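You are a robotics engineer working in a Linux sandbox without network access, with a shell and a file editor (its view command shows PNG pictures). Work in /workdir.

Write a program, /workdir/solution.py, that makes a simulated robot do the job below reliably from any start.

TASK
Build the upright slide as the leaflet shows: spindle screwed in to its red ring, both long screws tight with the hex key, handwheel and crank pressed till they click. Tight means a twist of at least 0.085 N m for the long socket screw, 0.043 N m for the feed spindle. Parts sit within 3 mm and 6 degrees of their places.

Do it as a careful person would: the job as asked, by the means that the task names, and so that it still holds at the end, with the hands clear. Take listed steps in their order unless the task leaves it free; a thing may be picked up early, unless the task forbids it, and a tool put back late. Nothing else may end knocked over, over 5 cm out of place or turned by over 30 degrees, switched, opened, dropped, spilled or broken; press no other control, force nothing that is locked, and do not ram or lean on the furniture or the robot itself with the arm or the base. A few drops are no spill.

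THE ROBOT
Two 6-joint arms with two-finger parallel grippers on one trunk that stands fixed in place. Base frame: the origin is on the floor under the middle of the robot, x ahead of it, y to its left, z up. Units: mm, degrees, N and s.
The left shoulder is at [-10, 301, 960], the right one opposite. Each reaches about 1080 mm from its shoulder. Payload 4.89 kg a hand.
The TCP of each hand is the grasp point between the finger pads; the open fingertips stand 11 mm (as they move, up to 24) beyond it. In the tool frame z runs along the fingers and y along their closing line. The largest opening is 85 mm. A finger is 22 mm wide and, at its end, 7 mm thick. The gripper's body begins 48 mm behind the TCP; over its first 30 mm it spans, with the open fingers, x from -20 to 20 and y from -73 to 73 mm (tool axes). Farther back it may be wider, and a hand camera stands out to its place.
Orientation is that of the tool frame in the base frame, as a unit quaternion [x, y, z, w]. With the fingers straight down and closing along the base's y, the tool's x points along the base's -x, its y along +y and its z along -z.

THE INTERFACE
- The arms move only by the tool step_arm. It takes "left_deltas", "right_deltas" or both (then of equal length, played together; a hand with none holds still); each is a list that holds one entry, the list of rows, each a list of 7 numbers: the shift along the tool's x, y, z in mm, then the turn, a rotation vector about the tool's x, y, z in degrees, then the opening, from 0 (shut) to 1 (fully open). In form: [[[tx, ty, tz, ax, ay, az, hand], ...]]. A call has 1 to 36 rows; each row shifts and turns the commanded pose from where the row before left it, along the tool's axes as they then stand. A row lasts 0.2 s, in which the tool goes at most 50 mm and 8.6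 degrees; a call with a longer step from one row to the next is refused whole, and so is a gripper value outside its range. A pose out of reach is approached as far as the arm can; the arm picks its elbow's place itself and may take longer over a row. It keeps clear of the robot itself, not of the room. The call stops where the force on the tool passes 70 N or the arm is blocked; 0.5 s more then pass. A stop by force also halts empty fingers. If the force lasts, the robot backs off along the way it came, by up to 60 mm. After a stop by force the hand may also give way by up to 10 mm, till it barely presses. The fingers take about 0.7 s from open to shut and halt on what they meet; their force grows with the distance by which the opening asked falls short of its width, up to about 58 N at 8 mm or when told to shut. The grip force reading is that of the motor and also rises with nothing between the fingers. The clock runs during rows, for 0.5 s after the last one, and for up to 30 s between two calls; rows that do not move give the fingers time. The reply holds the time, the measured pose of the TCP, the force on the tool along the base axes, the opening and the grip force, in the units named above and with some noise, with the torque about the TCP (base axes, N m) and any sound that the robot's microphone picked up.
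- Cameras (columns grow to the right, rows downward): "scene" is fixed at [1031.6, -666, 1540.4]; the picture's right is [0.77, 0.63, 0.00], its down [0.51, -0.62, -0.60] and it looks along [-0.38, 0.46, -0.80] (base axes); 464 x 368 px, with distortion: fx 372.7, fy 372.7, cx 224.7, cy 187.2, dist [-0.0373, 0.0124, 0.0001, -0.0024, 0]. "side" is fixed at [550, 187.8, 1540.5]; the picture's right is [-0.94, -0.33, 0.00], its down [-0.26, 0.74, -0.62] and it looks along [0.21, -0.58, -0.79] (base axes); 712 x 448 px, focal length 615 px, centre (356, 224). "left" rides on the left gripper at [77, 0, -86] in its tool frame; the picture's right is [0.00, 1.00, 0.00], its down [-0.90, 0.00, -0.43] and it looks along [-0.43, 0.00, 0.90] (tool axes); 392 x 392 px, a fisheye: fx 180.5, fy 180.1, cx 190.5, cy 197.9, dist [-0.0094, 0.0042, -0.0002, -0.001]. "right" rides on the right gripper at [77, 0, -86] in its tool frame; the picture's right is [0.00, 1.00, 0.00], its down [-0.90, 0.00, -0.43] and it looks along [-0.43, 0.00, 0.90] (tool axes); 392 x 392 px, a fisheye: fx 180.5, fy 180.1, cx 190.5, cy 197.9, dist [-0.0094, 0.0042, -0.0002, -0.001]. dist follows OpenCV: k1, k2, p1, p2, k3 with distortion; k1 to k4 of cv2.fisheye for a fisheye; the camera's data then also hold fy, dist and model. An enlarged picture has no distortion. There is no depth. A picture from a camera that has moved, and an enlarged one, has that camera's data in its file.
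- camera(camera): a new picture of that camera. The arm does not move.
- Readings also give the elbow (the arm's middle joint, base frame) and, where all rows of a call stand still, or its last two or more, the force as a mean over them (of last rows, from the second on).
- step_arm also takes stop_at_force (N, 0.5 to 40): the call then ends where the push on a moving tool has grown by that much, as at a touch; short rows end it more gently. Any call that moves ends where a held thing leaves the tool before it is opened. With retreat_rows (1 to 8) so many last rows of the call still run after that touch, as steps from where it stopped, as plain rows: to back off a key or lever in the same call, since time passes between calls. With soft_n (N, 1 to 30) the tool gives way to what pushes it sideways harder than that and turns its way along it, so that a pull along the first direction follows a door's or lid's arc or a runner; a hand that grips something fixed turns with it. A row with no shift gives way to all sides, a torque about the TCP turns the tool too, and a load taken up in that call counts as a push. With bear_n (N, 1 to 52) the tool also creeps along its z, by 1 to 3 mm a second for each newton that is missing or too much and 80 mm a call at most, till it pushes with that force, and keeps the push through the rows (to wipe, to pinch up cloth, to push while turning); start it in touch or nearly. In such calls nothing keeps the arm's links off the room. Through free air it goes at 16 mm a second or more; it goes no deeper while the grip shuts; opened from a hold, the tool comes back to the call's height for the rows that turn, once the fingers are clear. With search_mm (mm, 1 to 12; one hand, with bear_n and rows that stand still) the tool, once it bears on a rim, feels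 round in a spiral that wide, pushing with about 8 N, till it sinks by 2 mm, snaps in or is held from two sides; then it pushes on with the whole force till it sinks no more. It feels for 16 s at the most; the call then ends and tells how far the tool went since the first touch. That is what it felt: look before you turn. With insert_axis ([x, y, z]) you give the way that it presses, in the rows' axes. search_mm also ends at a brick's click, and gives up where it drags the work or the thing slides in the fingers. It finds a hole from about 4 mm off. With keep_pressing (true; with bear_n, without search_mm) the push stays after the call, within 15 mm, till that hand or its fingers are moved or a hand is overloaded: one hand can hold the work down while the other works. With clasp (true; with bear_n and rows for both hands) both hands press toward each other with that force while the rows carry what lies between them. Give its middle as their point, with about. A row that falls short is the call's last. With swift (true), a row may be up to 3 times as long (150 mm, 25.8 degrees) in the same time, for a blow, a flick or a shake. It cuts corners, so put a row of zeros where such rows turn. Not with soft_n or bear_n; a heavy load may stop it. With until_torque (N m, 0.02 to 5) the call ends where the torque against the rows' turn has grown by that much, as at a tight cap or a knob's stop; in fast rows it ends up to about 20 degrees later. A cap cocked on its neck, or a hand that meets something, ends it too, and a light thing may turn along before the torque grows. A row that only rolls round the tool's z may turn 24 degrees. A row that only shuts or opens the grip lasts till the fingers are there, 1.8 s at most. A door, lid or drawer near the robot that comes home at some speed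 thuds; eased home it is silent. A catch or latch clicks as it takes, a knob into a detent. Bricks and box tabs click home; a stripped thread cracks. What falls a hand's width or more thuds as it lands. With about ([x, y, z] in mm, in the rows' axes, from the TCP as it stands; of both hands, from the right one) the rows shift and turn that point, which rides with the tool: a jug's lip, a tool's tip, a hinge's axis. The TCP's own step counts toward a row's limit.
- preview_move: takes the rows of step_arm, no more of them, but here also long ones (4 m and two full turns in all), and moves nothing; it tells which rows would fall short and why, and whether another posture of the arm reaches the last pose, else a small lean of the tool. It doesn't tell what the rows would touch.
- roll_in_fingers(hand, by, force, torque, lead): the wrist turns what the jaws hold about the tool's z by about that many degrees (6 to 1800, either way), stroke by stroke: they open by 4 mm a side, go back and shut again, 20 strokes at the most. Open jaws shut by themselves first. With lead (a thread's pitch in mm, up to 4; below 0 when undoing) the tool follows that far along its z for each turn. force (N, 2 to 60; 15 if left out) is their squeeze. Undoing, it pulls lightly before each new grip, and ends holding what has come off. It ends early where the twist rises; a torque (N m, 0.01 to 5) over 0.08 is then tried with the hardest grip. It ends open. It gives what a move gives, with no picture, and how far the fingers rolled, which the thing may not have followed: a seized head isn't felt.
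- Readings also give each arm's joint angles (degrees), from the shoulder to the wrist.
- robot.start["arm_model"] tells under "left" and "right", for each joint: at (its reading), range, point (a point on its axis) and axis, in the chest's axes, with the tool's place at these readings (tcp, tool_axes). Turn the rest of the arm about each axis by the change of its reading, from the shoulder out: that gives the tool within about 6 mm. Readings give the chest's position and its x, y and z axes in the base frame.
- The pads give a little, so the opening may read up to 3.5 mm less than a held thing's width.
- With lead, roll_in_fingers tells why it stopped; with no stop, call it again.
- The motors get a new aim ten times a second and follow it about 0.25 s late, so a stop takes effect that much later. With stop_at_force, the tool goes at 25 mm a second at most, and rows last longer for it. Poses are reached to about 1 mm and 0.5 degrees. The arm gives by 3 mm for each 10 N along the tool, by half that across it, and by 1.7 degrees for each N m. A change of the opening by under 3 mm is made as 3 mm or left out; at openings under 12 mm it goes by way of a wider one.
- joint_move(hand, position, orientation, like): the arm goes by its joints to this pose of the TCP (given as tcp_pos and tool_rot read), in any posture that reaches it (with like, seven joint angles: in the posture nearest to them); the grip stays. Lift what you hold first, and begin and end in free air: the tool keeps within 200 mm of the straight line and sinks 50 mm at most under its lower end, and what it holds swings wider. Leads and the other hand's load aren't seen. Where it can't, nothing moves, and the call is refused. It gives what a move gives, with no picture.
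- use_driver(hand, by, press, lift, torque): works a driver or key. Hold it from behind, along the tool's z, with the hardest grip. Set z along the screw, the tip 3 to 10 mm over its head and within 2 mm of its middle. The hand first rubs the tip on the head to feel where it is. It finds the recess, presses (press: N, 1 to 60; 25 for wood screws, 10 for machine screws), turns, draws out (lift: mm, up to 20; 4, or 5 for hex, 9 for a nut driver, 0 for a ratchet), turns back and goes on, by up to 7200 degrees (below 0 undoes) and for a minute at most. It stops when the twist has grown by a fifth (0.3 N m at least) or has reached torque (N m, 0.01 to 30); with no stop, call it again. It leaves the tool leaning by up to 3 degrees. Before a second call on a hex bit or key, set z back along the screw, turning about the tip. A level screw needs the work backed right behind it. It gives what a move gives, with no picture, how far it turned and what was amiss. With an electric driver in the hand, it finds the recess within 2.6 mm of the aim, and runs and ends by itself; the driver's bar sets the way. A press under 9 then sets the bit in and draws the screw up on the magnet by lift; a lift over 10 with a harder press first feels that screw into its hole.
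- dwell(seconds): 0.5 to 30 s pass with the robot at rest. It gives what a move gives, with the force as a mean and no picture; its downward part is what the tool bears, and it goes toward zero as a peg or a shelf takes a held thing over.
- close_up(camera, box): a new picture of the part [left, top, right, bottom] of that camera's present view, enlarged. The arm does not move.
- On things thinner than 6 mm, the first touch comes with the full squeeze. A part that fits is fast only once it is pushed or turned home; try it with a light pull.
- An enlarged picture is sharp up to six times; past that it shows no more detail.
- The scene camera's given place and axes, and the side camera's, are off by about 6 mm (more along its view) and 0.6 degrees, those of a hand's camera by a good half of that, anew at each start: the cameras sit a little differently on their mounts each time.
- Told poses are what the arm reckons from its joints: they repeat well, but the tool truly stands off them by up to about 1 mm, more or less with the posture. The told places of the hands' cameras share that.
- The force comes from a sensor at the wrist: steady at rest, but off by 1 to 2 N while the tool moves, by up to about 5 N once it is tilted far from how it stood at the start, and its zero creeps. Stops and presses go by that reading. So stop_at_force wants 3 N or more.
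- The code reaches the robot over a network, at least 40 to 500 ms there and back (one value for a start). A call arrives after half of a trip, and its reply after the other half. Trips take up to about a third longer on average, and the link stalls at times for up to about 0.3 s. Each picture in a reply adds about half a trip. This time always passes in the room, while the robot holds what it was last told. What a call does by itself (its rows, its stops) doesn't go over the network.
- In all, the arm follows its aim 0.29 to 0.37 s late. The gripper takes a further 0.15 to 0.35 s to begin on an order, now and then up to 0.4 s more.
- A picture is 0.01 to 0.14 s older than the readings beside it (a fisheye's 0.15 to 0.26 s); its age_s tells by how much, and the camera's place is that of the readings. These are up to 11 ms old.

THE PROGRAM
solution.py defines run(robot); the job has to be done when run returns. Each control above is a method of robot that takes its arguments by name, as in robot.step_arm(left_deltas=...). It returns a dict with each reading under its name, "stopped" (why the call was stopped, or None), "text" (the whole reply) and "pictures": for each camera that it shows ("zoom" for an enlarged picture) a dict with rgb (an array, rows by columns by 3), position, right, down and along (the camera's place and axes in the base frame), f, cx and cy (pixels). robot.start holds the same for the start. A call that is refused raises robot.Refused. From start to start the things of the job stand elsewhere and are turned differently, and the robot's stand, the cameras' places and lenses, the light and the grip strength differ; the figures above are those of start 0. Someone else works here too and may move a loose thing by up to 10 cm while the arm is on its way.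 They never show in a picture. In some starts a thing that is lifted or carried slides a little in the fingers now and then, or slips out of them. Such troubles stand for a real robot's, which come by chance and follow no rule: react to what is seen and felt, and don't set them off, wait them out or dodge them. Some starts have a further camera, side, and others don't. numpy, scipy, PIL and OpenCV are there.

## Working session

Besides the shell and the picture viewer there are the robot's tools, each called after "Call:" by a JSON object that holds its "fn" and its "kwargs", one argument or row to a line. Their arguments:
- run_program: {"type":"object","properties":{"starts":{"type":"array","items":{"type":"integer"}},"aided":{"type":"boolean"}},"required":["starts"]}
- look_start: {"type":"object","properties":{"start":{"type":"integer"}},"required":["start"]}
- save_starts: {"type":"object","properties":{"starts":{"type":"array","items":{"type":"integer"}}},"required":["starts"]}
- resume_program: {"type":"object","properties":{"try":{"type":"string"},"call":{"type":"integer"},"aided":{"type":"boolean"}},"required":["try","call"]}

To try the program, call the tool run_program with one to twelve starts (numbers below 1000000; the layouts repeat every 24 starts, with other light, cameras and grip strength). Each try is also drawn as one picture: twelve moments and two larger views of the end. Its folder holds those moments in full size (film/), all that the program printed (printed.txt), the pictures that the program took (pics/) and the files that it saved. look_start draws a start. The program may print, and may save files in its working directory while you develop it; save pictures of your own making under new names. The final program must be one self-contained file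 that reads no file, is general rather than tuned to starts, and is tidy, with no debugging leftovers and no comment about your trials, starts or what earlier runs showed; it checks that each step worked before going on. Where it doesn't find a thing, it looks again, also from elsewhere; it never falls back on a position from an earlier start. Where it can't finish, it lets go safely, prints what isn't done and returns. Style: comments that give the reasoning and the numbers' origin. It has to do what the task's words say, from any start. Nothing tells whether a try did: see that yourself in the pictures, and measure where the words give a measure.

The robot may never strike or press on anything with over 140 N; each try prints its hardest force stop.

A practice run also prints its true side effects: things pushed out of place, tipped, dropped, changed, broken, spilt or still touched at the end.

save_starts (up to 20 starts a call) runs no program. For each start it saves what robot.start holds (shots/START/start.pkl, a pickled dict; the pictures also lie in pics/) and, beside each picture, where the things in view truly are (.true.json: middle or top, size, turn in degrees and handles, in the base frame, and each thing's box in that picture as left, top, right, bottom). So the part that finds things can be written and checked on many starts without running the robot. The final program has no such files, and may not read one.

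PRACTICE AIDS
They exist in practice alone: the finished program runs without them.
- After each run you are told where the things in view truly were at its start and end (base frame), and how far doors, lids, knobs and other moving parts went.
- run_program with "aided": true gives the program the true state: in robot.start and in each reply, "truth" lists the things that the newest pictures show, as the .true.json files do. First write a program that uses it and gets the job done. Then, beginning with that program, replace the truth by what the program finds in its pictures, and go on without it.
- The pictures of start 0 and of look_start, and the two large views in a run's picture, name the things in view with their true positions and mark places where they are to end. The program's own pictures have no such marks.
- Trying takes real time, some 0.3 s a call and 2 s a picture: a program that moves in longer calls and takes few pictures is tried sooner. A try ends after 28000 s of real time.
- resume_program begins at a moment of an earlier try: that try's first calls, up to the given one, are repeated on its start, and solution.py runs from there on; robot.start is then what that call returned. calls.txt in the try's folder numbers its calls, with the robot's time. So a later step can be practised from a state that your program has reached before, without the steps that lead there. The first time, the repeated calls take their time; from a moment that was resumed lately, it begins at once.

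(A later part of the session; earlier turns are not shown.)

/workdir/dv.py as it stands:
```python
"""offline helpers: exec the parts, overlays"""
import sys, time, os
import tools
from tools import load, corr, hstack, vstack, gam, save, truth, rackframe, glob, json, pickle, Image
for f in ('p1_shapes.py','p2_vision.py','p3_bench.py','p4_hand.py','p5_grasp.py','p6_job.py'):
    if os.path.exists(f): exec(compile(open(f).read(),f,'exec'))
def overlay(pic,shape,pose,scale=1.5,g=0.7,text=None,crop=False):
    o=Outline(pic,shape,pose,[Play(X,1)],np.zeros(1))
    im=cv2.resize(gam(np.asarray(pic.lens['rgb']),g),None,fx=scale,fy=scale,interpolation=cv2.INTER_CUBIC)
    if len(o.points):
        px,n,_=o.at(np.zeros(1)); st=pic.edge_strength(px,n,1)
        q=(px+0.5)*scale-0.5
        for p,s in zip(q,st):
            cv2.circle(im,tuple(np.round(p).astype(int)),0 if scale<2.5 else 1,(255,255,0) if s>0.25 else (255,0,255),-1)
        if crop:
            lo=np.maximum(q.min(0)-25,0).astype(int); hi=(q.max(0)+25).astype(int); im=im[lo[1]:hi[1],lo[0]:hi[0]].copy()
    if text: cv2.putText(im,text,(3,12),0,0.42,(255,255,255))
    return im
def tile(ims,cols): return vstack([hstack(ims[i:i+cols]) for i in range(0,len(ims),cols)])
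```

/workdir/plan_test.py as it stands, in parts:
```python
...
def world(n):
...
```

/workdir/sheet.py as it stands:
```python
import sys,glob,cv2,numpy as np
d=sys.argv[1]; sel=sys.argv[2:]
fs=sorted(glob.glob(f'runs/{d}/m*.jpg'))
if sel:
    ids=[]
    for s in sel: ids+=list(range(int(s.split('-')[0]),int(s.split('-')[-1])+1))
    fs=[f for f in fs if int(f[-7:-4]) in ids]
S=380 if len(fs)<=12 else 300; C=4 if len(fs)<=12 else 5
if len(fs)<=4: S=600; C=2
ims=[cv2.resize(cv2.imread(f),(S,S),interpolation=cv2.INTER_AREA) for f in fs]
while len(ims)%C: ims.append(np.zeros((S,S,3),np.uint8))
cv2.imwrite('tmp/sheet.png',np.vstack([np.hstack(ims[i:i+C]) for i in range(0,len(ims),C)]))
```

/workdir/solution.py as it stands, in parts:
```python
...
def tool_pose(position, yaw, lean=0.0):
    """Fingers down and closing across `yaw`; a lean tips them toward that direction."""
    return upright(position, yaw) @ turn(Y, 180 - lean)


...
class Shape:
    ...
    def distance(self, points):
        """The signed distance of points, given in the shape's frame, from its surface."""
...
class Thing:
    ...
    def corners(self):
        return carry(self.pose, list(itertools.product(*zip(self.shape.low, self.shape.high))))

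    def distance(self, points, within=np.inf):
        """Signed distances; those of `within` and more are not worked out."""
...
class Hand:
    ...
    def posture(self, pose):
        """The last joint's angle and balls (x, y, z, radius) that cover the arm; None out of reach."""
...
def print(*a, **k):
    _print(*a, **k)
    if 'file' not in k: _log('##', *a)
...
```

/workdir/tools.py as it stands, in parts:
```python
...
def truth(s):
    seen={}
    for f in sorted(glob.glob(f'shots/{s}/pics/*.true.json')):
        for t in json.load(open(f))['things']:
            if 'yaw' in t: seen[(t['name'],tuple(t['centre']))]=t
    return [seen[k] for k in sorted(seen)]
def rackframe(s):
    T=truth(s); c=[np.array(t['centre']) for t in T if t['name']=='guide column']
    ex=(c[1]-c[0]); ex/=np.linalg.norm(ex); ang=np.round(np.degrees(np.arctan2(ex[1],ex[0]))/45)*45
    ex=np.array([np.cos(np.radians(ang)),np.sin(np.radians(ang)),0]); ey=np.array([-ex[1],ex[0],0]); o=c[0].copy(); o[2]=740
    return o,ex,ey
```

```bash
cd /workdir && grep -n "=======" runs/025_start0/log.txt | cut -c1-150; awk '/pick \(.key/{f=1} f{print}' runs/025_start0/log.txt | head -70 | cut -c1-330
```

```text
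16:[  48.5| 27] attempt ('=======', 'find_bench', [], True) cpu 2.8
22:[  82.5| 44] attempt ('=======', 'ready_foot', [], True) cpu 9.2
38:[ 120.7| 68] attempt ('=======', 'fit', [('column', -24.0)], True) cpu 1.6
54:[ 158.0| 92] attempt ('=======', 'fit', [('column', 24.0)], True) cpu 1.5
74:[ 206.1|120] attempt ('=======', 'fit', [('buffer ring', -24.0)], True) cpu 2.3
91:[ 252.0|146] attempt ('=======', 'fit', [('buffer ring', 24.0)], True) cpu 1.7
110:[ 302.2|173] attempt ('=======', 'fit', [('table', 0)], True) cpu 1.9
126:[ 345.1|200] attempt ('=======', 'bring', [('spindle', 0)], True) cpu 1.7
133:[ 526.9|210] attempt ('=======', 'screw_in_spindle', [], True) cpu 0.3
150:[ 565.4|231] attempt ('=======', 'fit', [('thrust ring', 0)], True) cpu 1.9
167:[ 614.2|261] attempt ('=======', 'fit', [('head plate', 0)], True) cpu 1.9
185:[ 668.9|288] attempt ('=======', 'fit', [('screw', -24.0)], True) cpu 1.8
203:[ 724.5|317] attempt ('=======', 'fit', [('screw', 24.0)], True) cpu 1.8
425:[3171.9|631] attempt ('=======', 'tighten', [('screw', -24.0)], False) cpu 23.8
[ 743.9|327] pick ('key', '[ 775.63 -121.69  844.81] z[-0. -0. -1.] yaw 0', 82, 'w', 67.9, 'hold', '[  0.52  -0.   101.96] z[-0. -0. -1.] yaw -90') cpu 0.0
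[ 747.6|330] look tilt 0 dist 249 f 405 cpu 0.3
[ 747.6|330]   match61 track_foot foot q0.98 [ 0.01 -0.33 -0.45] [ 834.37 -300.24  739.44] truth slide foot [ 0.63 -0.76  0.56] tilt 0
[ 749.7|332] look tilt 0 dist 140 f 823 cpu 0.2
[ 749.7|332]   match62 aim face q0.90 [-0.43  0.27] [ 847.33 -280.45  875.44] 
[ 753.1|335]   match63 measure_hold key q0.77 [ 0.11 -0.2   0.05 -0.44  0.6   0.05] [ 847.72 -280.31  884.49] truth blue hex key [ 0.6  -0.45  0.96] tilt 0
[ 753.1|335]   match64 measure_hold key q0.89 [ 0.26 -0.14  0.04 -1.04 -1.89  2.64] [ 851.25 -280.43  881.92] truth blue hex key [-2.38 -0.39  3.54] tilt 0
[ 753.1|335] measure_hold (True, '[ -3.15   0.29 104.59] z[ 0.01 -0.   -1.  ] yaw -90') cpu 0.4
[ 755.1|337]   match65 measure_hold key q0.90 [-0.12  0.09  0.06  0.44 -0.44  0.02] [ 847.04 -280.59  885.76] truth blue hex key [-2.37 -0.45  3.7 ] tilt 1
[ 755.1|337]   match66 measure_hold key q0.94 [-0.16  0.09  0.08  1.73 -1.81  1.65] [ 846.18 -280.57  884.15] truth blue hex key [-2.7  -0.47  5.32] tilt 1
[ 755.1|337] measure_hold (True, '[ -2.84   0.19 104.62] z[ 0.01 -0.   -1.  ] yaw -90') cpu 0.4
[ 762.5|341]   settle [ 0.25  0.18 -5.31] 0.35 [-0.55 -0.42  0.09] 0.35 [ 0.25  0.08 -0.01] 0.35 [ 0.35  0.08 -0.11] 0.35 [-0.15 -0.42 -0.41] 0.35
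[ 825.2|342]     use_driver {'by': 3000, 'press': 10, 'lift': 5, 'torque': 0.15} [845.7, -276.3, 976.8] F [0.6, -0.3, 0.4] T [-0.01, 0.04, 0.02] w 67.9 the bit has found no recess turned: 0.0
[ 828.3|345]   match67 measure_hold key q0.90 [-0.09  0.04  0.05  0.68 -0.02  0.05] [ 846.41 -280.83  885.52] truth blue hex key [-2.06 -0.21  3.93] tilt 1
[ 828.3|345]   match68 measure_hold key q0.92 [-0.05  0.05  0.03  1.57 -1.82  2.17] [ 846.67 -280.88  883.42] truth blue hex key [-3.14 -0.18  6.05] tilt 1
[ 828.3|345] measure_hold (True, '[ -1.69   0.17 104.67] z[-0.01 -0.   -1.  ] yaw -90') cpu 0.4
[ 832.2|347]   settle [ 1.07  0.28 -5.08] 0.85 [ 0.2  -0.19  0.69] 0.30 [ 0.2   0.11 -0.51] 0.30
[ 902.0|348]     use_driver {'by': 3000, 'press': 10, 'lift': 5, 'torque': 0.15} [847.6, -282.2, 978.8] F [0.9, 0.8, -0.4] T [-0.11, 0.12, 0.01] w 67.9  turned: 110.0
[ 908.3|351]   match69 measure_hold key q0.90 [ 0.21 -0.01 -0.01  0.15  0.08  0.03] [ 846.57 -279.83  885.21] truth blue hex key [-1.81 -0.21  4.24] tilt 0
[ 908.3|351]   match70 measure_hold key q0.91 [ 0.13  0.03  0.02  0.77 -1.17  1.32] [ 846.74 -279.86  883.94] truth blue hex key [-2.56 -0.21  5.52] tilt 0
[ 908.3|351] measure_hold (True, '[ -1.36   0.18 104.69] z[-0.01 -0.   -1.  ] yaw -90') cpu 0.3
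[ 910.5|352]   settle [ 0.74 -0.72 -5.08] 0.27 [0.14 0.18 0.32] 0.27
[ 973.4|353]     use_driver {'by': 3000, 'press': 10, 'lift': 5, 'torque': 0.15} [848.6, -280.5, 976.4] F [0.7, 1.1, -0.8] T [-0.21, 0.08, 0.01] w 67.9 the bit has found no recess turned: 0.0
[ 976.5|356]   match71 measure_hold key q0.91 [-0.17  0.09  0.06  0.24 -0.17  0.03] [ 847.44 -280.52  884.7 ] truth blue hex key [-2.64  0.26  3.75] tilt 0
[ 976.5|356]   match72 measure_hold key q0.93 [-0.18  0.08  0.03  0.75 -1.25  1.15] [ 847.65 -280.53  883.59] truth blue hex key [-3.33  0.28  4.86] tilt 0
[ 976.5|356] measure_hold (True, '[ -1.12   0.07 104.71] z[-0.01 -0.   -1.  ] yaw -90') cpu 0.3
[ 978.6|357]   settle [-0.03  0.11 -4.56] 0.41 [ 0.14 -0.12  0.32] 0.09
[1050.7|358]     use_driver {'by': 3000, 'press': 10, 'lift': 5, 'torque': 0.15} [848.4, -279.8, 978.2] F [0.2, 0.8, -1.6] T [-0.14, 0.02, 0.02] w 67.9  turned: 100.0
[1057.0|361]   match73 measure_hold key q0.90 [0.01 0.06 0.01 0.29 0.04 0.04] [ 846.66 -280.51  885.38] truth blue hex key [-1.95 -0.45  4.07] tilt 0
[1057.0|361]   match74 measure_hold key q0.93 [ 0.04  0.04 -0.02  0.93 -1.24  1.28] [ 846.86 -280.51  884.16] truth blue hex key [-2.74 -0.44  5.3 ] tilt 0
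[1057.0|361] measure_hold (True, '[ -0.59  -0.02 104.74] z[-0.02  0.   -1.  ] yaw -90') cpu 0.3
[1064.3|365]   settle [ 0.68 -0.04 -5.51] 0.36 [ 0.68 -0.04  0.39] 0.36 [-0.82  0.06 -0.11] 0.36 [ 0.28 -0.04 -0.21] 0.36 [ 0.18 -0.04  0.19] 0.36
[1132.3|366]     use_driver {'by': 3000, 'press': 10, 'lift': 5, 'torque': 0.15} [848.3, -280.5, 977.9] F [0.4, 0.6, -0.7] T [-0.1, 0.04, -0.01] w 67.9  turned: 110.0
[1138.4|369]   match75 measure_hold key q0.88 [ 0.1  -0.09 -0.01  1.57 -0.03  0.02] [ 843.59 -279.59  884.8 ] truth blue hex key [-1.08 -0.31  4.67] tilt 0
[1138.4|369]   match76 measure_hold key q0.90 [ 0.11  0.01 -0.02  0.81 -1.65  1.64] [ 846.54 -279.73  883.18] truth blue hex key [-3.33 -0.25  6.27] tilt 0
[1138.4|369] measure_hold (True, '[  2.06   0.12 104.68] z[-0.05 -0.   -1.  ] yaw -90') cpu 0.3
[1140.3|371]   match77 measure_hold key q0.91 [-0.02  0.04 -0.02 -0.88 -0.09  0.04] [ 849.58 -281.02  884.7 ] truth blue hex key [-1.96 -0.04  3.76] tilt 1
[1140.3|371]   match78 measure_hold key q0.92 [ 0.01  0.06 -0.03 -0.48 -1.7   1.74] [ 850.57 -281.05  883.05] truth blue hex key [-3.32 -0.02  5.4 ] tilt 1
[1140.3|371] measure_hold (True, '[  0.46   0.03 104.78] z[-0.03 -0.   -1.  ] yaw -90') cpu 0.3
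[1147.6|375]   settle [-2.32  0.61 -5.14] 0.77 [ 0.25 -0.78  0.6 ] 0.41 [-0.15  0.61 -0.5 ] 0.20 [ 0.25 -0.29  0.4 ] 0.20 [-0.15  0.41 -0.1 ] 0.20
[1210.3|376]     use_driver {'by': 3000, 'press': 10, 'lift': 5, 'torque': 0.15} [845.2, -281.4, 975.6] F [0.6, 0.4, 0.1] T [-0.04, 0.08, 0.01] w 67.9 the bit has found no recess turned: 0.0
[1211.8|377] ##   setback: the screw does not come tight
[1215.8|380] look tilt 0 dist 250 f 393 cpu 0.2
[1215.8|380]   match79 track_foot foot q0.98 [-0.05  0.16 -0.03] [ 834.53 -300.27  739.44] truth slide foot [ 0.47 -0.73  0.56] tilt 0
[1217.7|382] look tilt 0 dist 141 f 797 cpu 0.1
[1217.7|382]   match80 aim face q0.88 [0.16 0.31] [ 847.66 -280.19  874.55] 
[1221.0|385]   match81 measure_hold key q0.90 [ 0.01  0.03  0.01 -0.18 -0.12  0.04] [ 847.9  -280.06  883.63] truth blue hex key [-2.52 -0.11  3.82] tilt 1
[1221.0|385]   match82 measure_hold key q0.93 [-0.01  0.06  0.    0.16 -1.47  1.44] [ 848.71 -280.12  882.27] truth blue hex key [-3.64 -0.07  5.17] tilt 1
[1221.0|385] measure_hold (True, '[  0.03  -0.01 104.82] z[-0.03 -0.   -1.  ] yaw -90') cpu 0.3
[1228.2|389]   settle [-0.27 -0.05 -4.08] 0.64 [-0.34 -0.21 -0.06] 0.29 [ 0.16  0.19 -0.46] 0.29 [ 0.36 -0.31  0.04] 0.29 [-0.14 -0.01  0.24] 0.29
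[1278.2|390]     use_driver {'by': 3000, 'press': 10, 'lift': 5, 'torque': 0.15} [847.9, -279.6, 975.5] F [0.8, 0.9, -0.7] T [-0.14, 0.1, -0.02] w 67.9  turned: 452.0
[1284.5|393]   match83 measure_hold key q0.90 [-0.   -0.   -0.    0.01 -0.15  0.04] [ 847.89 -279.45  883.37] truth blue hex key [-2.19  0.49  4.09] tilt 0
[1284.5|393]   match84 measure_hold key q0.94 [-0.04  0.04  0.02  0.54 -1.44  1.35] [ 848.31 -279.49  882.09] truth blue hex key [-3.09  0.5   5.37] tilt 0
[1284.5|393] measure_hold (True, '[ -0.09  -0.01 104.86] z[-0.03 -0.   -1.  ] yaw -90') cpu 0.3
[1291.7|397]   settle [-0.13 -0.88 -5.06] 0.50 [-0.5   0.41 -0.  ] 0.45 [ 0.57 -0.2   0.14] 0.48 [-0.4   0.71 -0.  ] 0.50 [0.26 0.03 0.23] 0.40
[1354.6|398]     use_driver {'by': 3000, 'press': 10, 'lift': 5, 'torque': 0.15} [849.2, -279.5, 973.2] F [0.8, 0.2, -0.2] T [-0.06, 0.03, 0.0] w 67.9 the bit has found no recess turned: 0.0
[1357.7|401]   match85 measure_hold key q0.88 [ 0.01  0.04  0.01 -0.13 -0.08  0.04] [ 848.1  -279.85  882.44] truth blue hex key [-2.87 -0.22  5.01] tilt 0
[1357.7|401]   match86 measure_hold key q0.92 [-0.01  0.05  0.03  0.63 -1.44  1.47] [ 848.19 -279.87  881.06] truth blue hex key [-3.67 -0.22  6.39] tilt 0
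[1357.7|401] measure_hold (True, '[ -0.4   -0.06 104.91] z[-0.02  0.   -1.  ] yaw -90') cpu 0.3
[1365.0|405]   settle [-0.38 -0.42 -4.14] 0.29 [0.42 0.18 0.26] 0.29 [-0.38 -0.52 -0.74] 0.29 [0.42 0.18 0.26] 0.29 [-0.18  0.98  0.66] 0.29
[1434.8|406]     use_driver {'by': 3000, 'press': 10, 'lift': 5, 'torque': 0.15} [847.5, -279.9, 975.6] F [0.9, 1.3, 0.0] T [-0.22, 0.13, 0.0] w 67.9  turned: 111.0
[1441.3|409]   match87 measure_hold key q0.90 [ 0.13 -0.04 -0.04  0.14 -0.12  0.04] [ 848.35 -280.73  882.79] truth blue hex key [-2.57 -0.21  4.66] tilt 0
[1441.3|409]   match88 measure_hold key q0.92 [-0.01  0.02  0.05  0.99 -1.33  1.32] [ 848.13 -280.76  881.55] truth blue hex key [-3.13 -0.25  5.91] tilt 0
[1441.3|409] measure_hold (True, '[ -0.28  -0.03 104.95] z[-0.03 -0.   -1.  ] yaw -90') cpu 0.3
[1448.6|413]   settle [-0.63  0.42 -4.8 ] 0.32 [-0.13 -0.48  0.3 ] 0.32 [ 0.57  0.12 -0.4 ] 0.32 [-0.23 -0.18  0.  ] 0.32 [ 0.67  0.32 -0.1 ] 0.32
[1511.3|414]     use_driver {'by': 3000, 'press': 10, 'lift': 5, 'torque': 0.15} [846.1, -282.1, 973.5] F [1.0, -0.3, 0.8] T [0.06, 0.17, 0.01] w 67.9 the bit has found no recess turned: 0.0
[1514.4|417]   match89 measure_hold key q0.91 [ 0.04  0.   -0.02  0.28 -0.14  0.04] [ 847.3  -280.31  882.47] truth blue hex key [-2.53  0.18  3.98] tilt 0
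[1514.4|417]   match90 measure_hold key q0.93 [-0.    0.05  0.05  0.93 -1.02  1.01] [ 847.1  -280.32  881.53] truth blue hex key [-2.93  0.15  4.92] tilt 0
[1514.4|417] measure_hold (True, '[  0.06  -0.05 104.97] z[-0.03 -0.   -1.  ] yaw -90') cpu 0.3
[1518.2|419]   settle [ 0.28  0.06 -4.48] 0.24 [ 0.59 -0.24 -0.18] 0.34 [ 0.09  0.06 -0.28] 0.34
```

```bash
cd /workdir && python3 sheet.py 025_start0 60 63 64 65
```

```text
(no output)
```

View /workdir/tmp/sheet.png

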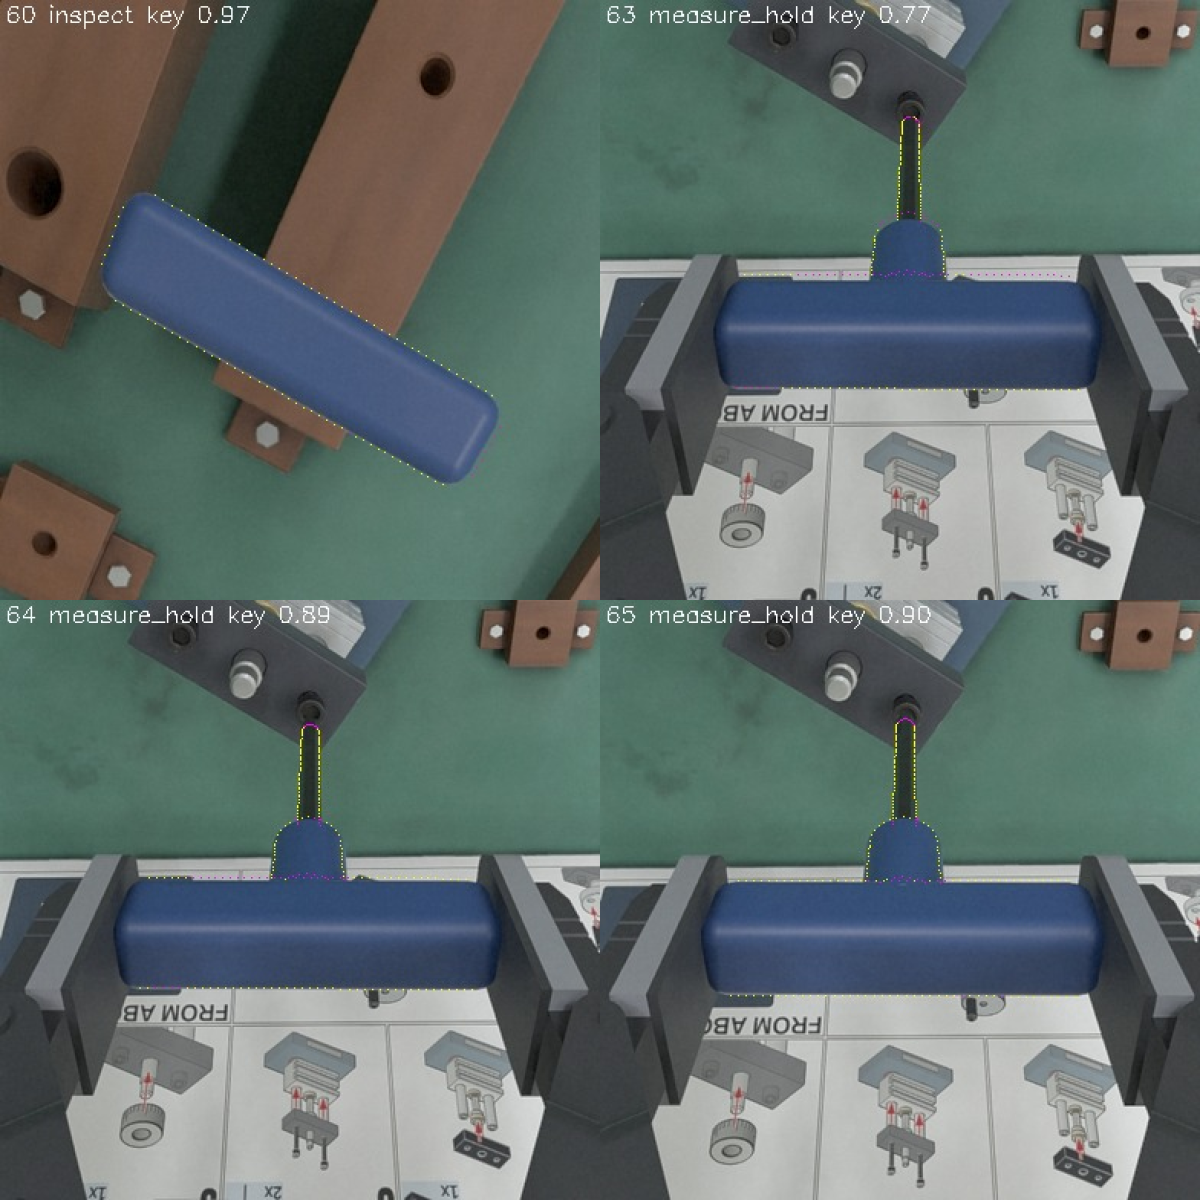

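```bash
cd /workdir && awk '/pick \(.key/{f=1} f{print}' runs/025_start45/log.txt | grep -v "match.*measure_hold\|settle" | cut -c1-260 | head -90
```

```text
[ 743.8|317] pick ('key', '[ 825.85 -121.9   845.92] z[-0. -0. -1.] yaw -0', 82, 'w', 67.9, 'hold', '[ -0.14  -0.   101.44] z[-0.  0. -1.] yaw -90') cpu 0.0
[ 748.7|320] look tilt 0 dist 250 f 422 cpu 0.3
[ 748.7|320]   match62 track_foot foot q0.97 [ 0.02 -0.43  0.17] [ 816.65 -554.4   740.56] truth slide foot [ 0.35 -0.6  -0.56] tilt 0
[ 750.7|322] look tilt 0 dist 140 f 823 cpu 0.2
[ 750.7|322]   match63 aim face q0.87 [0.44 0.52] [ 840.97 -558.47  876.56] 
[ 754.6|325] measure_hold (True, '[ -1.42  -0.25 101.47] z[ 0.01  0.   -1.  ] yaw -90') cpu 0.4
[ 819.2|330]     use_driver {'by': 3000, 'press': 10, 'lift': 5, 'torque': 0.15} [840.5, -558.4, 977.5] F [0.3, 0.0, -0.1] T [0.03, 0.04, -0.02] w 67.9  turned: 529.0
[ 825.6|333] measure_hold (True, '[ -0.47  -0.19 101.5 ] z[-0.  0. -1.] yaw -90') cpu 0.4
[ 880.5|335]     use_driver {'by': 3000, 'press': 10, 'lift': 5, 'torque': 0.15} [841.2, -558.6, 978.9] F [0.5, -0.1, -0.4] T [0.02, 0.06, -0.01] w 67.9  turned: 250.0
[ 886.6|338] measure_hold (True, '[ -0.47  -0.17 101.53] z[-0.  0. -1.] yaw -90') cpu 0.3
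[ 955.9|343]     use_driver {'by': 3000, 'press': 10, 'lift': 5, 'torque': 0.15} [840.7, -559.7, 977.5] F [0.6, -0.4, -0.2] T [0.08, 0.09, 0.0] w 67.9  turned: 280.0
[ 962.1|346] measure_hold (True, '[ -0.48  -0.18 101.57] z[-0.  0. -1.] yaw -90') cpu 0.3
[1006.9|351]     use_driver {'by': 3000, 'press': 10, 'lift': 5, 'torque': 0.15} [841.2, -559.3, 967.6] F [0.9, -0.4, 0.9] T [0.04, 0.1, 0.01] w 67.9 the twist has grown turned: 33.0
[1008.6|352] attempt ('=======', 'tighten', [('screw', -24.0)], True) cpu 3.5
[1013.4|355] look tilt 0 dist 250 f 424 cpu 0.3
[1013.4|355]   match72 track_foot foot q0.97 [ 0.01  0.11 -0.03] [ 816.76 -554.43  740.56] truth slide foot [ 0.24 -0.57 -0.56] tilt 0
[1015.3|357] look tilt 0 dist 140 f 823 cpu 0.1
[1015.3|357]   match73 aim face q0.85 [ 0.25 -0.08] [ 793.54 -551.58  876.56] 
[1019.6|361] measure_hold (True, '[ -0.47  -0.58 101.59] z[-0.01  0.   -1.  ] yaw -90') cpu 0.3
[1101.8|366]     use_driver {'by': 3000, 'press': 10, 'lift': 5, 'torque': 0.15} [793.8, -552.8, 979.3] F [0.7, -0.3, 0.1] T [0.06, 0.09, 0.01] w 67.9  turned: 70.0
[1108.1|369] measure_hold (True, '[ -0.01  -0.72 101.61] z[-0.01  0.01 -1.  ] yaw -90') cpu 0.3
[1159.5|371]     use_driver {'by': 3000, 'press': 10, 'lift': 5, 'torque': 0.15} [791.8, -551.2, 979.7] F [0.3, 0.0, 0.1] T [0.03, 0.04, 0.01] w 67.9  the right forearm leant on something, up to 9 N turned: 451.0
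[1165.4|374] measure_hold (True, '[ -0.11  -0.92 101.63] z[-0.01  0.01 -1.  ] yaw -90') cpu 0.3
[1235.3|379]     use_driver {'by': 3000, 'press': 10, 'lift': 5, 'torque': 0.15} [793.8, -548.9, 975.1] F [0.7, -0.2, 0.7] T [0.11, 0.1, 0.0] w 67.9 the bit has found no recess turned: 0.0
[1238.9|382] measure_hold (True, '[ -0.44  -1.23 101.66] z[-0.01  0.01 -1.  ] yaw -90') cpu 0.3
[1299.8|386]     use_driver {'by': 3000, 'press': 10, 'lift': 5, 'torque': 0.15} [792.0, -551.4, 977.9] F [0.9, -0.2, 0.3] T [0.05, 0.12, 0.0] w 67.9  the right forearm leant on something, up to 14 N turned: 874.0
[1305.8|389] measure_hold (True, '[ -0.99  -1.37 101.7 ] z[-0.    0.01 -1.  ] yaw -90') cpu 0.3
[1376.2|394]     use_driver {'by': 3000, 'press': 10, 'lift': 5, 'torque': 0.15} [792.8, -551.1, 971.9] F [0.7, -1.2, 0.6] T [0.04, 0.18, 0.01] w 67.9 the bit has found no recess the right forearm leant on something, up to 14 N turned: 0.0
[1379.3|397] measure_hold (True, '[ -1.4   -0.98 101.73] z[-0.    0.01 -1.  ] yaw -90') cpu 0.3
[1449.5|402]     use_driver {'by': 3000, 'press': 10, 'lift': 5, 'torque': 0.15} [792.9, -549.0, 971.9] F [0.4, -0.4, 1.0] T [0.02, 0.04, 0.01] w 67.9 the bit has found no recess the right forearm leant on something, up to 11 N turned: 0.0
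[1451.0|403] ##   setback: the screw does not come tight
[1455.5|407] look tilt 0 dist 250 f 423 cpu 0.3
[1455.5|407]   match86 track_foot foot q0.97 [-0.13 -0.16 -0.11] [ 816.6  -554.54  740.56] truth slide foot [ 0.4  -0.46 -0.56] tilt 0
[1457.4|409] look tilt 0 dist 140 f 822 cpu 0.1
[1457.4|409]   match87 aim face q0.89 [0.15 0.12] [ 793.54 -551.52  872.68] 
[1461.6|413] measure_hold (True, '[ -2.17  -1.23 101.8 ] z[ 0.01  0.01 -1.  ] yaw -90') cpu 0.3
[1531.8|418]     use_driver {'by': 3000, 'press': 10, 'lift': 5, 'torque': 0.15} [791.1, -550.8, 971.6] F [0.5, -0.4, 0.7] T [0.09, 0.08, 0.01] w 67.9 the bit has found no recess turned: 0.0
[1534.9|421] measure_hold (True, '[ -1.56  -1.37 101.79] z[-0.    0.01 -1.  ] yaw -90') cpu 0.3
[1599.8|423]     use_driver {'by': 3000, 'press': 10, 'lift': 5, 'torque': 0.15} [790.5, -547.8, 971.6] F [0.6, -0.3, 0.8] T [0.08, 0.09, 0.01] w 67.9 the bit has found no recess the right forearm leant on something, up to 8 N turned: 0.0
[1602.9|426] measure_hold (True, '[ -1.06  -1.31 101.82] z[-0.01  0.01 -1.  ] yaw -90') cpu 0.3
[1667.7|428]     use_driver {'by': 3000, 'press': 10, 'lift': 5, 'torque': 0.15} [792.0, -548.6, 971.5] F [0.6, -0.9, 1.0] T [0.12, 0.03, -0.02] w 67.9 the bit has found no recess the right forearm leant on something, up to 18 N turned: 0.0
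[1671.2|431] measure_hold (True, '[ -1.3   -1.19 101.89] z[-0.    0.01 -1.  ] yaw -89') cpu 0.3
[1739.8|435]     use_driver {'by': 3000, 'press': 10, 'lift': 5, 'torque': 0.15} [790.9, -548.8, 971.3] F [0.9, -0.7, 1.6] T [0.13, 0.06, 0.0] w 67.9 the bit has found no recess the right forearm leant on something, up to 24 N turned: 0.0
[1743.1|438] measure_hold (True, '[ -1.38  -1.21 101.91] z[-0.    0.01 -1.  ] yaw -89') cpu 0.4
[1816.5|443]     use_driver {'by': 3000, 'press': 10, 'lift': 5, 'torque': 0.15} [784.1, -546.9, 970.6] F [0.5, -0.4, 0.2] T [0.08, 0.07, 0.0] w 67.9  the right forearm leant on something, up to 12 N turned: 240.0
[1823.0|446] measure_hold (True, '[ -1.55  -1.26 101.94] z[ 0.    0.01 -1.  ] yaw -89') cpu 0.3
[1893.0|451]     use_driver {'by': 3000, 'press': 10, 'lift': 5, 'torque': 0.15} [792.0, -547.3, 970.8] F [0.0, -0.6, 1.0] T [0.15, 0.07, 0.02] w 67.9 the bit has found no recess the right forearm leant on something, up to 10 N turned: 0.0
[1894.5|452] ##   setback: the screw does not come tight
[1899.3|456] look tilt 0 dist 250 f 425 cpu 0.4
[1899.3|456]   match100 track_foot foot q0.97 [ 0.02  0.07 -0.31] [ 816.67 -554.85  740.56] truth slide foot [ 0.33 -0.15 -0.56] tilt 0
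[1901.3|458] look tilt 1 dist 140 f 824 cpu 0.2
[1901.3|458]   match101 aim face q0.84 [-0.03  0.27] [ 793.59 -551.56  872.01] 
[1905.8|462] measure_hold (True, '[ -1.27  -1.23 101.97] z[-0.    0.01 -1.  ] yaw -89') cpu 0.4
[1975.9|467]     use_driver {'by': 3000, 'press': 10, 'lift': 5, 'torque': 0.15} [789.9, -545.8, 964.2] F [0.8, -1.1, 1.0] T [0.14, 0.05, 0.01] w 67.9 the bit has found no recess turned: 0.0
[1979.4|470] measure_hold (True, '[ -0.48  -1.29 101.98] z[-0.01  0.01 -1.  ] yaw -89') cpu 0.3
[2019.5|475]     use_driver {'by': 3000, 'press': 10, 'lift': 5, 'torque': 0.15} [785.9, -546.9, 970.1] F [0.6, -1.1, 0.1] T [0.18, 0.07, -0.01] w 67.9 it turns freely and follows no thread the right forearm leant on something, up to 50 N hardest press of base
[2026.2|478] measure_hold (True, '[ -0.03  -1.34 102.  ] z[-0.02  0.01 -1.  ] yaw -89') cpu 0.3
[2091.0|480]     use_driver {'by': 3000, 'press': 10, 'lift': 5, 'torque': 0.15} [791.5, -546.8, 969.7] F [0.4, -0.7, 0.3] T [0.13, 0.06, 0.02] w 67.9 the bit has found no recess the right forearm leant on something, up to 39 N hardest press of base, trunk or 
[2094.7|483] measure_hold (True, '[  0.46  -1.1  102.  ] z[-0.03  0.01 -1.  ] yaw -89') cpu 0.4
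[2164.8|488]     use_driver {'by': 3000, 'press': 10, 'lift': 5, 'torque': 0.15} [792.3, -547.6, 963.9] F [0.4, -0.9, 0.9] T [0.15, 0.03, 0.03] w 67.9 the bit has found no recess the right forearm leant on something, up to 33 N hardest press of base, trunk or 
[2168.7|491] measure_hold (True, '[  1.45  -0.78 101.97] z[-0.04  0.01 -1.  ] yaw -89') cpu 0.4
[2211.2|496]     use_driver {'by': 3000, 'press': 10, 'lift': 5, 'torque': 0.15} [793.1, -545.2, 970.0] F [0.9, -1.2, 6.2] T [0.11, -0.05, 0.03] w 67.9 the bit has found no recess the right forearm leant on something, up to 74 N hardest press of base, trunk or
[2214.9|498]     step_arm {} [792.1, -549.3, 979.1] F [0.2, -0.7, -0.2] T [0.11, 0.02, 0.02] w 67.9 stopped in row 9 (right hand): the arm was blocked (forearm on somethi the right forearm leant on something, up to 77 N hardest press of base, trunk or arm so f
[2214.9|498] ##   setback: a move was stopped in row 9 (right hand): the arm was blocked (forearm on something outside); the commanded pose is now the measured one
[2216.4|499]     step_arm {} [791.2, -549.2, 999.3] F [0.0, -1.1, -0.3] T [0.16, 0.0, 0.02] w 67.9 stopped in row 2 (right hand): the arm was blocked; the commanded pose the right forearm leant on something, up to 48 N hardest press of base, trunk or arm so fa
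[2216.4|499] look RAISED a move was stopped in row 2 (right hand): the arm was blocked; the commanded pose is now the measured one
[2216.4|499] ##   setback: a move was stopped in row 2 (right hand): the arm was blocked; the commanded pose is now the measured one
[2221.0|503] look tilt 0 dist 249 f 399 cpu 0.4
[2221.0|503]   match112 track_foot foot q0.98 [-0.2  -0.06  0.53] [ 816.61 -554.32  740.56] truth slide foot [ 0.39 -0.68 -0.56] tilt 0
[2222.9|505] look tilt 0 dist 140 f 789 cpu 0.1
[2222.9|505]   match113 aim face q0.87 [-0.28 -0.26] [ 793.26 -551.21  870.85] 
[2227.0|508]     step_arm {} [791.6, -549.9, 1010.7] F [0.5, -1.1, 0.2] T [0.16, 0.08, 0.02] w 67.9 stopped in row 3 (right hand): the arm was blocked; the commanded pose the right forearm leant on something, up to 29 N hardest press of base, trunk or arm so f
[2227.0|508] ##   setback: a move was stopped in row 3 (right hand): the arm was blocked; the commanded pose is now the measured one
[2230.4|511] look tilt 0 dist 250 f 396 cpu 0.3
[2230.4|511]   match114 track_foot foot q0.98 [ 0.16  0.36 -0.34] [ 816.97 -554.66  740.56] truth slide foot [ 0.03 -0.34 -0.56] tilt 0
[2232.3|513] look tilt 0 dist 140 f 792 cpu 0.2
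[2232.3|513]   match115 aim face q0.86 [-0.31  0.25] [ 793.3  -551.36  870.85] 
[2235.5|515]     step_arm {} [798.0, -552.0, 1022.0] F [0.3, -1.0, -0.4] T [0.16, 0.03, 0.03] w 67.9 stopped in row 3 (right hand): the arm was blocked; the commanded pose the right forearm leant on something, up to 21 N hardest press of base, trunk or arm so 
[2235.5|515] ##   setback: a move was stopped in row 3 (right hand): the arm was blocked; the commanded pose is now the measured one
[2235.5|515] attempt ('=======', 'tighten', [('screw', 24.0)], False) cpu 14.0
[2235.5|515] ## Not done: tightening a screw; putting the key back; fitting the collar; fitting the handwheel; pressing the handwheel home; fitting the crank; pressing the crank home; leaving the key as it stood; clearing the hands
```

```bash
cd /workdir && grep -h "inspect" runs/025_start{27,34}/log.txt | cut -c1-200 | head -30; tail -22 runs/025_start25/log.txt | cut -c1-220; grep survey runs/025_start26/log.txt | cut -c1-300
```

```text
[  85.6| 40]   match3 inspect foot q1.00 [-0.13 -0.6   0.28] [ 829.76 -308.22  741.33] truth slide foot [ 0.24 -0.78 -1.33] tilt 0
[  93.2| 45]   match4 inspect column q0.42 [-0.55  2.31] [ 677.11 -140.01  745.35] truth guide column [ 5.87 -0.47 -1.3 ] tilt 0
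[  95.6| 47]   match5 inspect column q0.41 [-0.01  2.17] [ 677.15 -139.86  745.34] truth guide column [ 5.95 -0.15 -1.31] tilt 0
[  98.0| 49]   match6 inspect column q0.42 [-0.36  2.21] [ 677.14 -139.95  745.34] truth guide column [ 5.93 -0.36 -1.31] tilt 0
[ 100.4| 51]   match7 inspect column q0.65 [-0.05  4.21] [ 676.59 -139.87  745.38] truth guide column [ 4.75 -0.18 -1.24] tilt 0
[ 145.8| 76]   match14 inspect column q0.41 [-0.46  2.54] [ 722.05 -139.87  745.35] truth guide column [ 5.73 -0.53 -1.3 ] tilt 0
[ 148.2| 78]   match15 inspect column q0.40 [-0.42  2.53] [ 722.05 -139.86  745.35] truth guide column [ 5.74 -0.51 -1.3 ] tilt 0
[ 150.6| 80]   match16 inspect column q0.37 [0.27 2.17] [ 722.15 -139.66  745.34] truth guide column [ 5.96 -0.1  -1.31] tilt 0
[ 152.9| 82]   match17 inspect column q0.39 [0.02 2.31] [ 722.11 -139.73  745.35] truth guide column [ 5.87 -0.25 -1.3 ] tilt 0
[ 155.4| 84]   match18 inspect column q0.38 [-0.    2.26] [ 722.13 -139.74  745.34] truth guide column [ 5.9  -0.26 -1.31] tilt 0
[ 157.8| 86]   match19 inspect column q0.38 [0.26 2.14] [ 722.16 -139.66  745.34] truth guide column [ 5.97 -0.1  -1.31] tilt 0
[  69.3| 40]   match3 inspect foot q1.00 [ 0.09 -0.19  0.14] [718.07 414.44 740.54] truth slide foot [ 0.93 -0.44 -0.54] tilt 0
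[  76.5| 46]   match4 inspect column q0.86 [-2.75  3.18] [506.98 450.8  744.59] truth guide column [ 3.25  2.8  -0.45] tilt 0
[ 121.7| 75]   match13 inspect column q0.84 [-2.94  3.09] [538.78 482.61 744.59] truth guide column [ 3.53  2.83 -0.45] tilt 0
[ 161.4|102]   match20 inspect buffer ring q0.98 [ 0.45 -0.38] [626.82 460.52 740.54] truth red buffer ring [ 0.18  0.48 -0.44] tilt 0
[ 209.4|129]   match25 inspect buffer ring q0.97 [ 0.15 -0.43] [816.02 311.68 740.54] truth red buffer ring [-0.02  0.32 -0.44] tilt 0
[ 253.9|155]   match30 inspect table q0.98 [ 0.01  0.37 -0.28] [550.94 378.28 740.54] truth slide table [ 0.63 -0.3  -0.54] tilt 0
[ 253.9|155]   match31 inspect face q0.82 [-0.04 -0.47  7.5 ] [550.96 378.1  740.54] 
[ 294.5|176]   match37 inspect spindle q0.39 [-3.14  2.85] [570.62 514.42 744.59] truth feed spindle [ 3.27  3.25 -0.97] tilt 0
[ 296.3|178]   match38 inspect spindle q0.38 [-2.98  2.97] [570.59 514.47 744.59] truth feed spindle [ 3.21  3.33 -0.97] tilt 0
[ 298.1|180]   match39 inspect spindle q0.43 [-2.64  3.37] [570.47 514.56 744.59] truth feed spindle [ 3.03  3.48 -0.97] tilt 0
[ 300.0|182]   match40 inspect spindle q0.37 [-3.09  2.74] [570.65 514.44 744.58] truth feed spindle [ 3.32  3.27 -0.97] tilt 0
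[ 301.8|184]   match41 inspect spindle q0.39 [-3.14  2.78] [570.64 514.42 744.59] truth feed spindle [ 3.3   3.25 -0.97] tilt 0
[ 303.6|186]   match42 inspect spindle q0.28 [-2.72  2.41] [570.74 514.54 744.58] truth feed spindle [ 3.47  3.44 -0.99] tilt 0
[ 681.4|301] lower_onto RAISED no clear way for the arm
[ 681.4|301] ##   setback: no clear way for the arm
[ 683.6|303] look tilt 0 dist 251 f 472 cpu 0.1
[ 683.6|303]   match59 track_foot foot q0.98 [-0.09  0.11 -0.18] [ 873.53 -285.73  740.45] truth slide foot [ 0.47 -0.27 -0.45] tilt 0
[ 685.5|305] look tilt 0 dist 140 f 830 cpu 0.2
[ 685.5|305]   match60 aim face q0.90 [0.95 0.11] [ 861.41 -265.49  864.45] 
[ 685.5|305] lower_onto RAISED no clear way for the arm
[ 685.5|305] ##   setback: no clear way for the arm
[ 687.6|307] look tilt 0 dist 250 f 467 cpu 0.2
[ 687.6|307]   match61 track_foot foot q0.97 [0.05 0.11 0.26] [ 873.63 -285.47  740.45] truth slide foot [ 0.37 -0.53 -0.45] tilt 0
[ 689.5|309] look tilt 0 dist 140 f 827 cpu 0.2
[ 689.5|309]   match62 aim face q0.88 [ 0.65 -0.31] [ 861.2  -265.66  864.45] 
[ 689.5|309] lower_onto RAISED no clear way for the arm
[ 689.5|309] ##   setback: no clear way for the arm
[ 691.7|311] look tilt 0 dist 250 f 471 cpu 0.2
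[ 691.7|311]   match63 track_foot foot q0.97 [ 0.06 -0.06 -0.17] [ 873.58 -285.64  740.45] truth slide foot [ 0.42 -0.36 -0.45] tilt 0
[ 693.7|313] look tilt 0 dist 140 f 836 cpu 0.2
[ 693.7|313]   match64 aim face q0.85 [0.82 0.18] [ 861.28 -265.35  864.45] 
[ 693.7|313] lower_onto RAISED no clear way for the arm
[ 693.7|313] ##   setback: no clear way for the arm
[ 693.7|313] attempt ('=======', 'fit', [('screw', -24.0)], False) cpu 5.8
[ 693.7|313] ## Not done: putting a screw in; putting a screw in; tightening a screw; tightening a screw; putting the key back; fitting the collar; fitting the handwheel; pressing the handwheel home; fitting the crank; p
[  68.4| 37] survey RAISED not found: handwheel, thrust ring
[  98.4| 50] survey RAISED not found: thrust ring
[ 118.3| 63] survey RAISED not found: thrust ring
[ 139.2| 76] survey RAISED not found: thrust ring
[ 158.7| 89] survey RAISED not found: thrust ring
[ 178.9|102] survey RAISED not found: thrust ring
```

View /workdir/runs/025_start45/film.png

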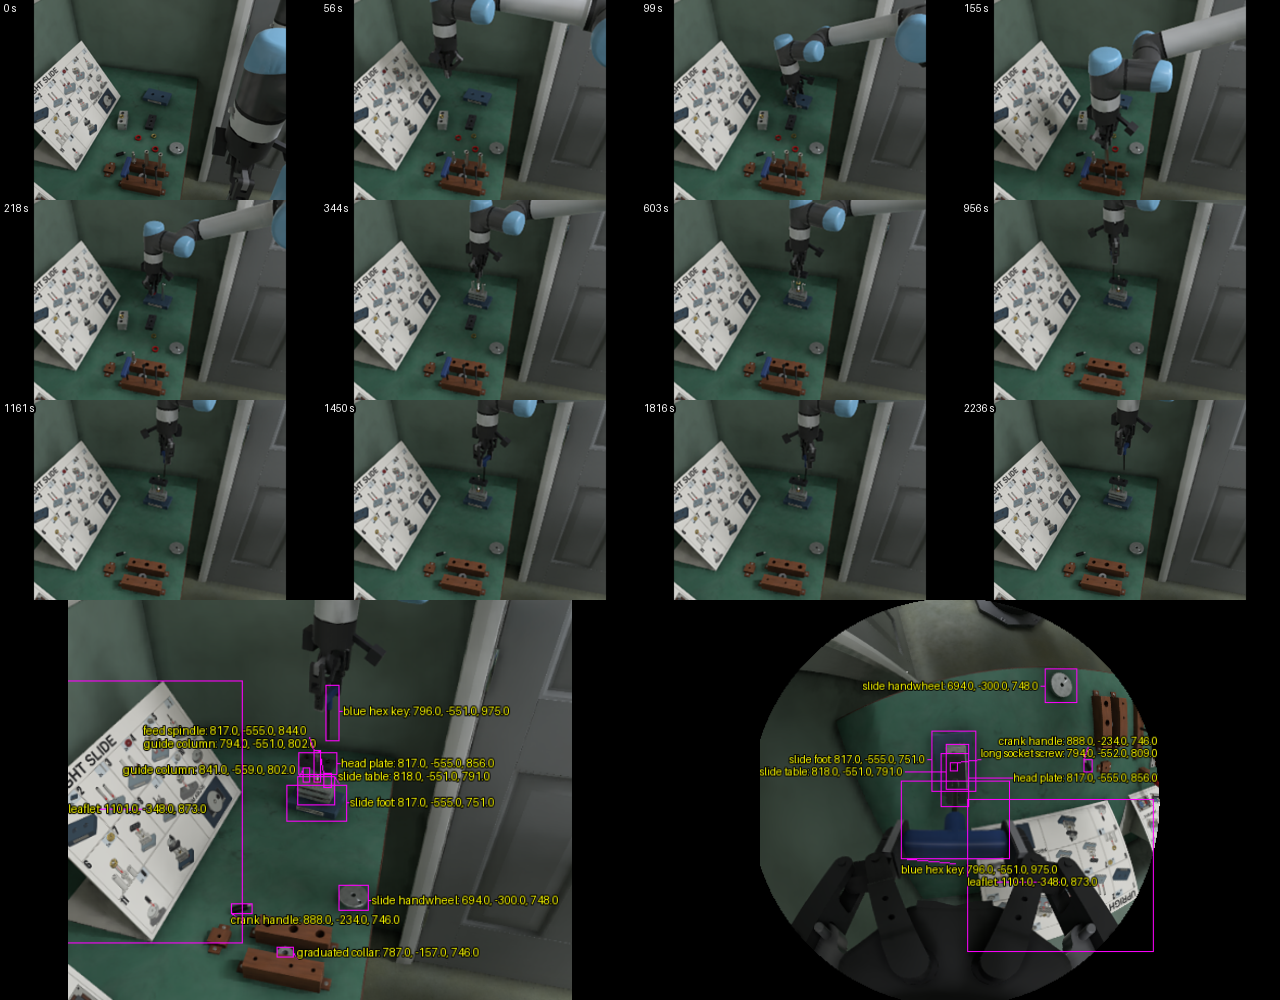

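```bash
cd /workdir && ls runs/025_start45/ | grep -v "^m[0-9]"; ls runs/025_start45/film; grep -h "leant" runs/025_start45/log.txt | tail -3 | cut -c150-600; for r in runs/0{1,2}*; do grep -l "use_driver" $r/calls.txt; done 2>/dev/null
```

```text
calls.txt
film
film.png
log.txt
pics
printed.txt
solution.py
00_0s.png
01_56s.png
02_99s.png
03_155s.png
04_218s.png
05_344s.png
06_603s.png
07_956s.png
08_1161s.png
09_1450s.png
10_1816s.png
11_2236s.png
; the commanded pose the right forearm leant on something, up to 48 N hardest press of base, trunk or arm so far: 73 N stops so far: 2
d; the commanded pose the right forearm leant on something, up to 29 N hardest press of base, trunk or arm so far: 73 N stops so far: 3
ed; the commanded pose the right forearm leant on something, up to 21 N hardest press of base, trunk or arm so far: 73 N stops so far: 4
runs/018_start0/calls.txt
runs/025_start0/calls.txt
runs/025_start45/calls.txt
```

```bash
cd /workdir && python3 - <<'E'
from plan_test import *
np.set_printoptions(precision=0,suppress=True,linewidth=200)
j=world(21); h=j.hand
for p in ([793,-551,978],[841,-558,978],[792,-549,1010],[817,-555,830]):
    T=tool_pose(p,0); balls=h.posture(T)[1]; door=j.bench.fixtures[-1]; wall=j.bench.fixtures[-2]
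    g=door.distance(balls[:,:3])-balls[:,3]; i=g.argmin()
    print(p,'door',g.min().round(1),balls[i],'wall',(wall.distance(balls[:,:3])-balls[:,3]).min().round(1))
print(h.posture(tool_pose([793,-551,978],0))[1])
print(door.corners().min(0),door.corners().max(0))
for n in range(24):
    for t in truth(n):
        if 'door' in t['name']: o,ex,ey=rackframe(n); c=np.array(t.get('centre') or t.get('top'))-o; print(n,t['name'],np.round([c@ex,c@ey,c[2]]),t.get('size'),t.get('yaw'),t.get('handles'))
E
grep -n "use_driver" runs/018_start0/calls.txt; grep -n -i "turned\|recess" runs/018_start0/printed.txt | cut -c1-300 | head -20; grep -n "use_driver" -B12 -A8 runs/018_start0/solution.py | tail -60
```

```text
[793, -551, 978] door 20.1 [ 587. -617. 1235.   44.] wall 78.3
[841, -558, 978] door 26.8 [ 602. -614. 1233.   44.] wall 69.4
[792, -549, 1010] door 21.6 [ 585. -615. 1262.   44.] wall 80.0
[817, -555, 830] door 23.6 [ 588. -614. 1121.   44.] wall 73.4
[[ 108. -291.  960.   60.]
 [ 138. -302. 1003.   60.]
 [ 167. -313. 1046.   60.]
 [ 196. -324. 1089.   60.]
 [ 225. -334. 1132.   60.]
 [ 254. -345. 1175.   60.]
 [ 284. -356. 1218.   60.]
 [ 313. -367. 1261.   60.]
 [ 342. -378. 1304.   60.]
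 [ 346. -367. 1304.   62.]
 [ 329. -414. 1304.   62.]
 [ 311. -461. 1304.   62.]
 [ 294. -507. 1304.   62.]
 [ 294. -507. 1304.   44.]
 [ 326. -520. 1296.   44.]
 [ 359. -532. 1289.   44.]
 [ 392. -544. 1281.   44.]
 [ 424. -556. 1273.   44.]
 [ 457. -568. 1266.   44.]
 [ 489. -581. 1258.   44.]
 [ 522. -593. 1251.   44.]
 [ 555. -605. 1243.   44.]
 [ 587. -617. 1235.   44.]
 [ 620. -629. 1228.   44.]
 [ 652. -641. 1220.   44.]
 [ 648. -653. 1220.   44.]
 [ 661. -619. 1220.   44.]
 [ 674. -584. 1220.   44.]
 [ 687. -550. 1220.   44.]
 [ 699. -516. 1220.   44.]
 [ 681. -509. 1220.   44.]
 [ 718. -523. 1220.   44.]
 [ 756. -537. 1220.   44.]
 [ 793. -551. 1220.   44.]
 [ 793. -551. 1240.   42.]
 [ 793. -551. 1203.   42.]
 [ 793. -551. 1167.   42.]
 [ 793. -551. 1130.   42.]]
[-265. -890.   40.] [ 575. -680. 1640.]
251:251 551.8 s use_driver
255:255 605.3 s use_driver
259:259 644.2 s use_driver
32:drv 551.8 [848.0, -281.2, 984.0] z [-1.27  1.12] yaw -139.6 F [0.2, 0.9, -1.0] T [-0.14, 0.03, 0.0] w 67.9 57.2  turned: 814.0
37:drv 605.3 [848.1, -280.0, 981.4] z [-1.35  0.75] yaw -142.3 F [0.4, -0.2, -0.9] T [0.01, 0.06, 0.0] w 67.9 57.1  turned: 782.0
42:drv 644.2 [848.6, -280.3, 974.1] z [-0.74 -1.16] yaw -55.5 F [0.2, 0.3, 1.2] T [-0.08, 0.05, 0.03] w 67.9 57.0 the twist has grown turned: 441.0
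111-        fzoom(robot,'side',F+[0,0,110],100)
112-        if a.pos()[2]>900: return False
113-        a.open(22); a.wait(2); a.sync(); a.by(0,0,80); tr(robot,['socket','head']); return True
114-    if not put(1,-1.6,1.9): return
115-    pick(a,[720,-122,875],0,32,z0=960)
116-    a.by(0,0,45,mm=15); a.by(0,0,110,rest=2); tr(robot,['socket'])
117-    if not put(-1,-1.6,1.9): return
118-    pick(a,[776,-123,852],0,85,z0=960)
119-    a.by(0,0,45,mm=15); a.by(0,0,110,rest=2); tr(robot,['key'])
120-    H=G+24*u
121-    a.goto([H[0],H[1],a.p[2]],down(FY)); fine(a,[H[0],H[1],877+108+5]); a.show('over'); fzoom(robot,'side',F+[0,0,110],100);tr(robot,['socket','key'])
122-    for k in range(3):
123:        a.last=robot.use_driver(hand='right',by=3000,press=10,lift=5,torque=0.15); a.show('drv'); tr(robot,['socket','key','foot']); fzoom(robot,'side',F+[0,0,110],100)
124-        if a.last['stopped']: break
```

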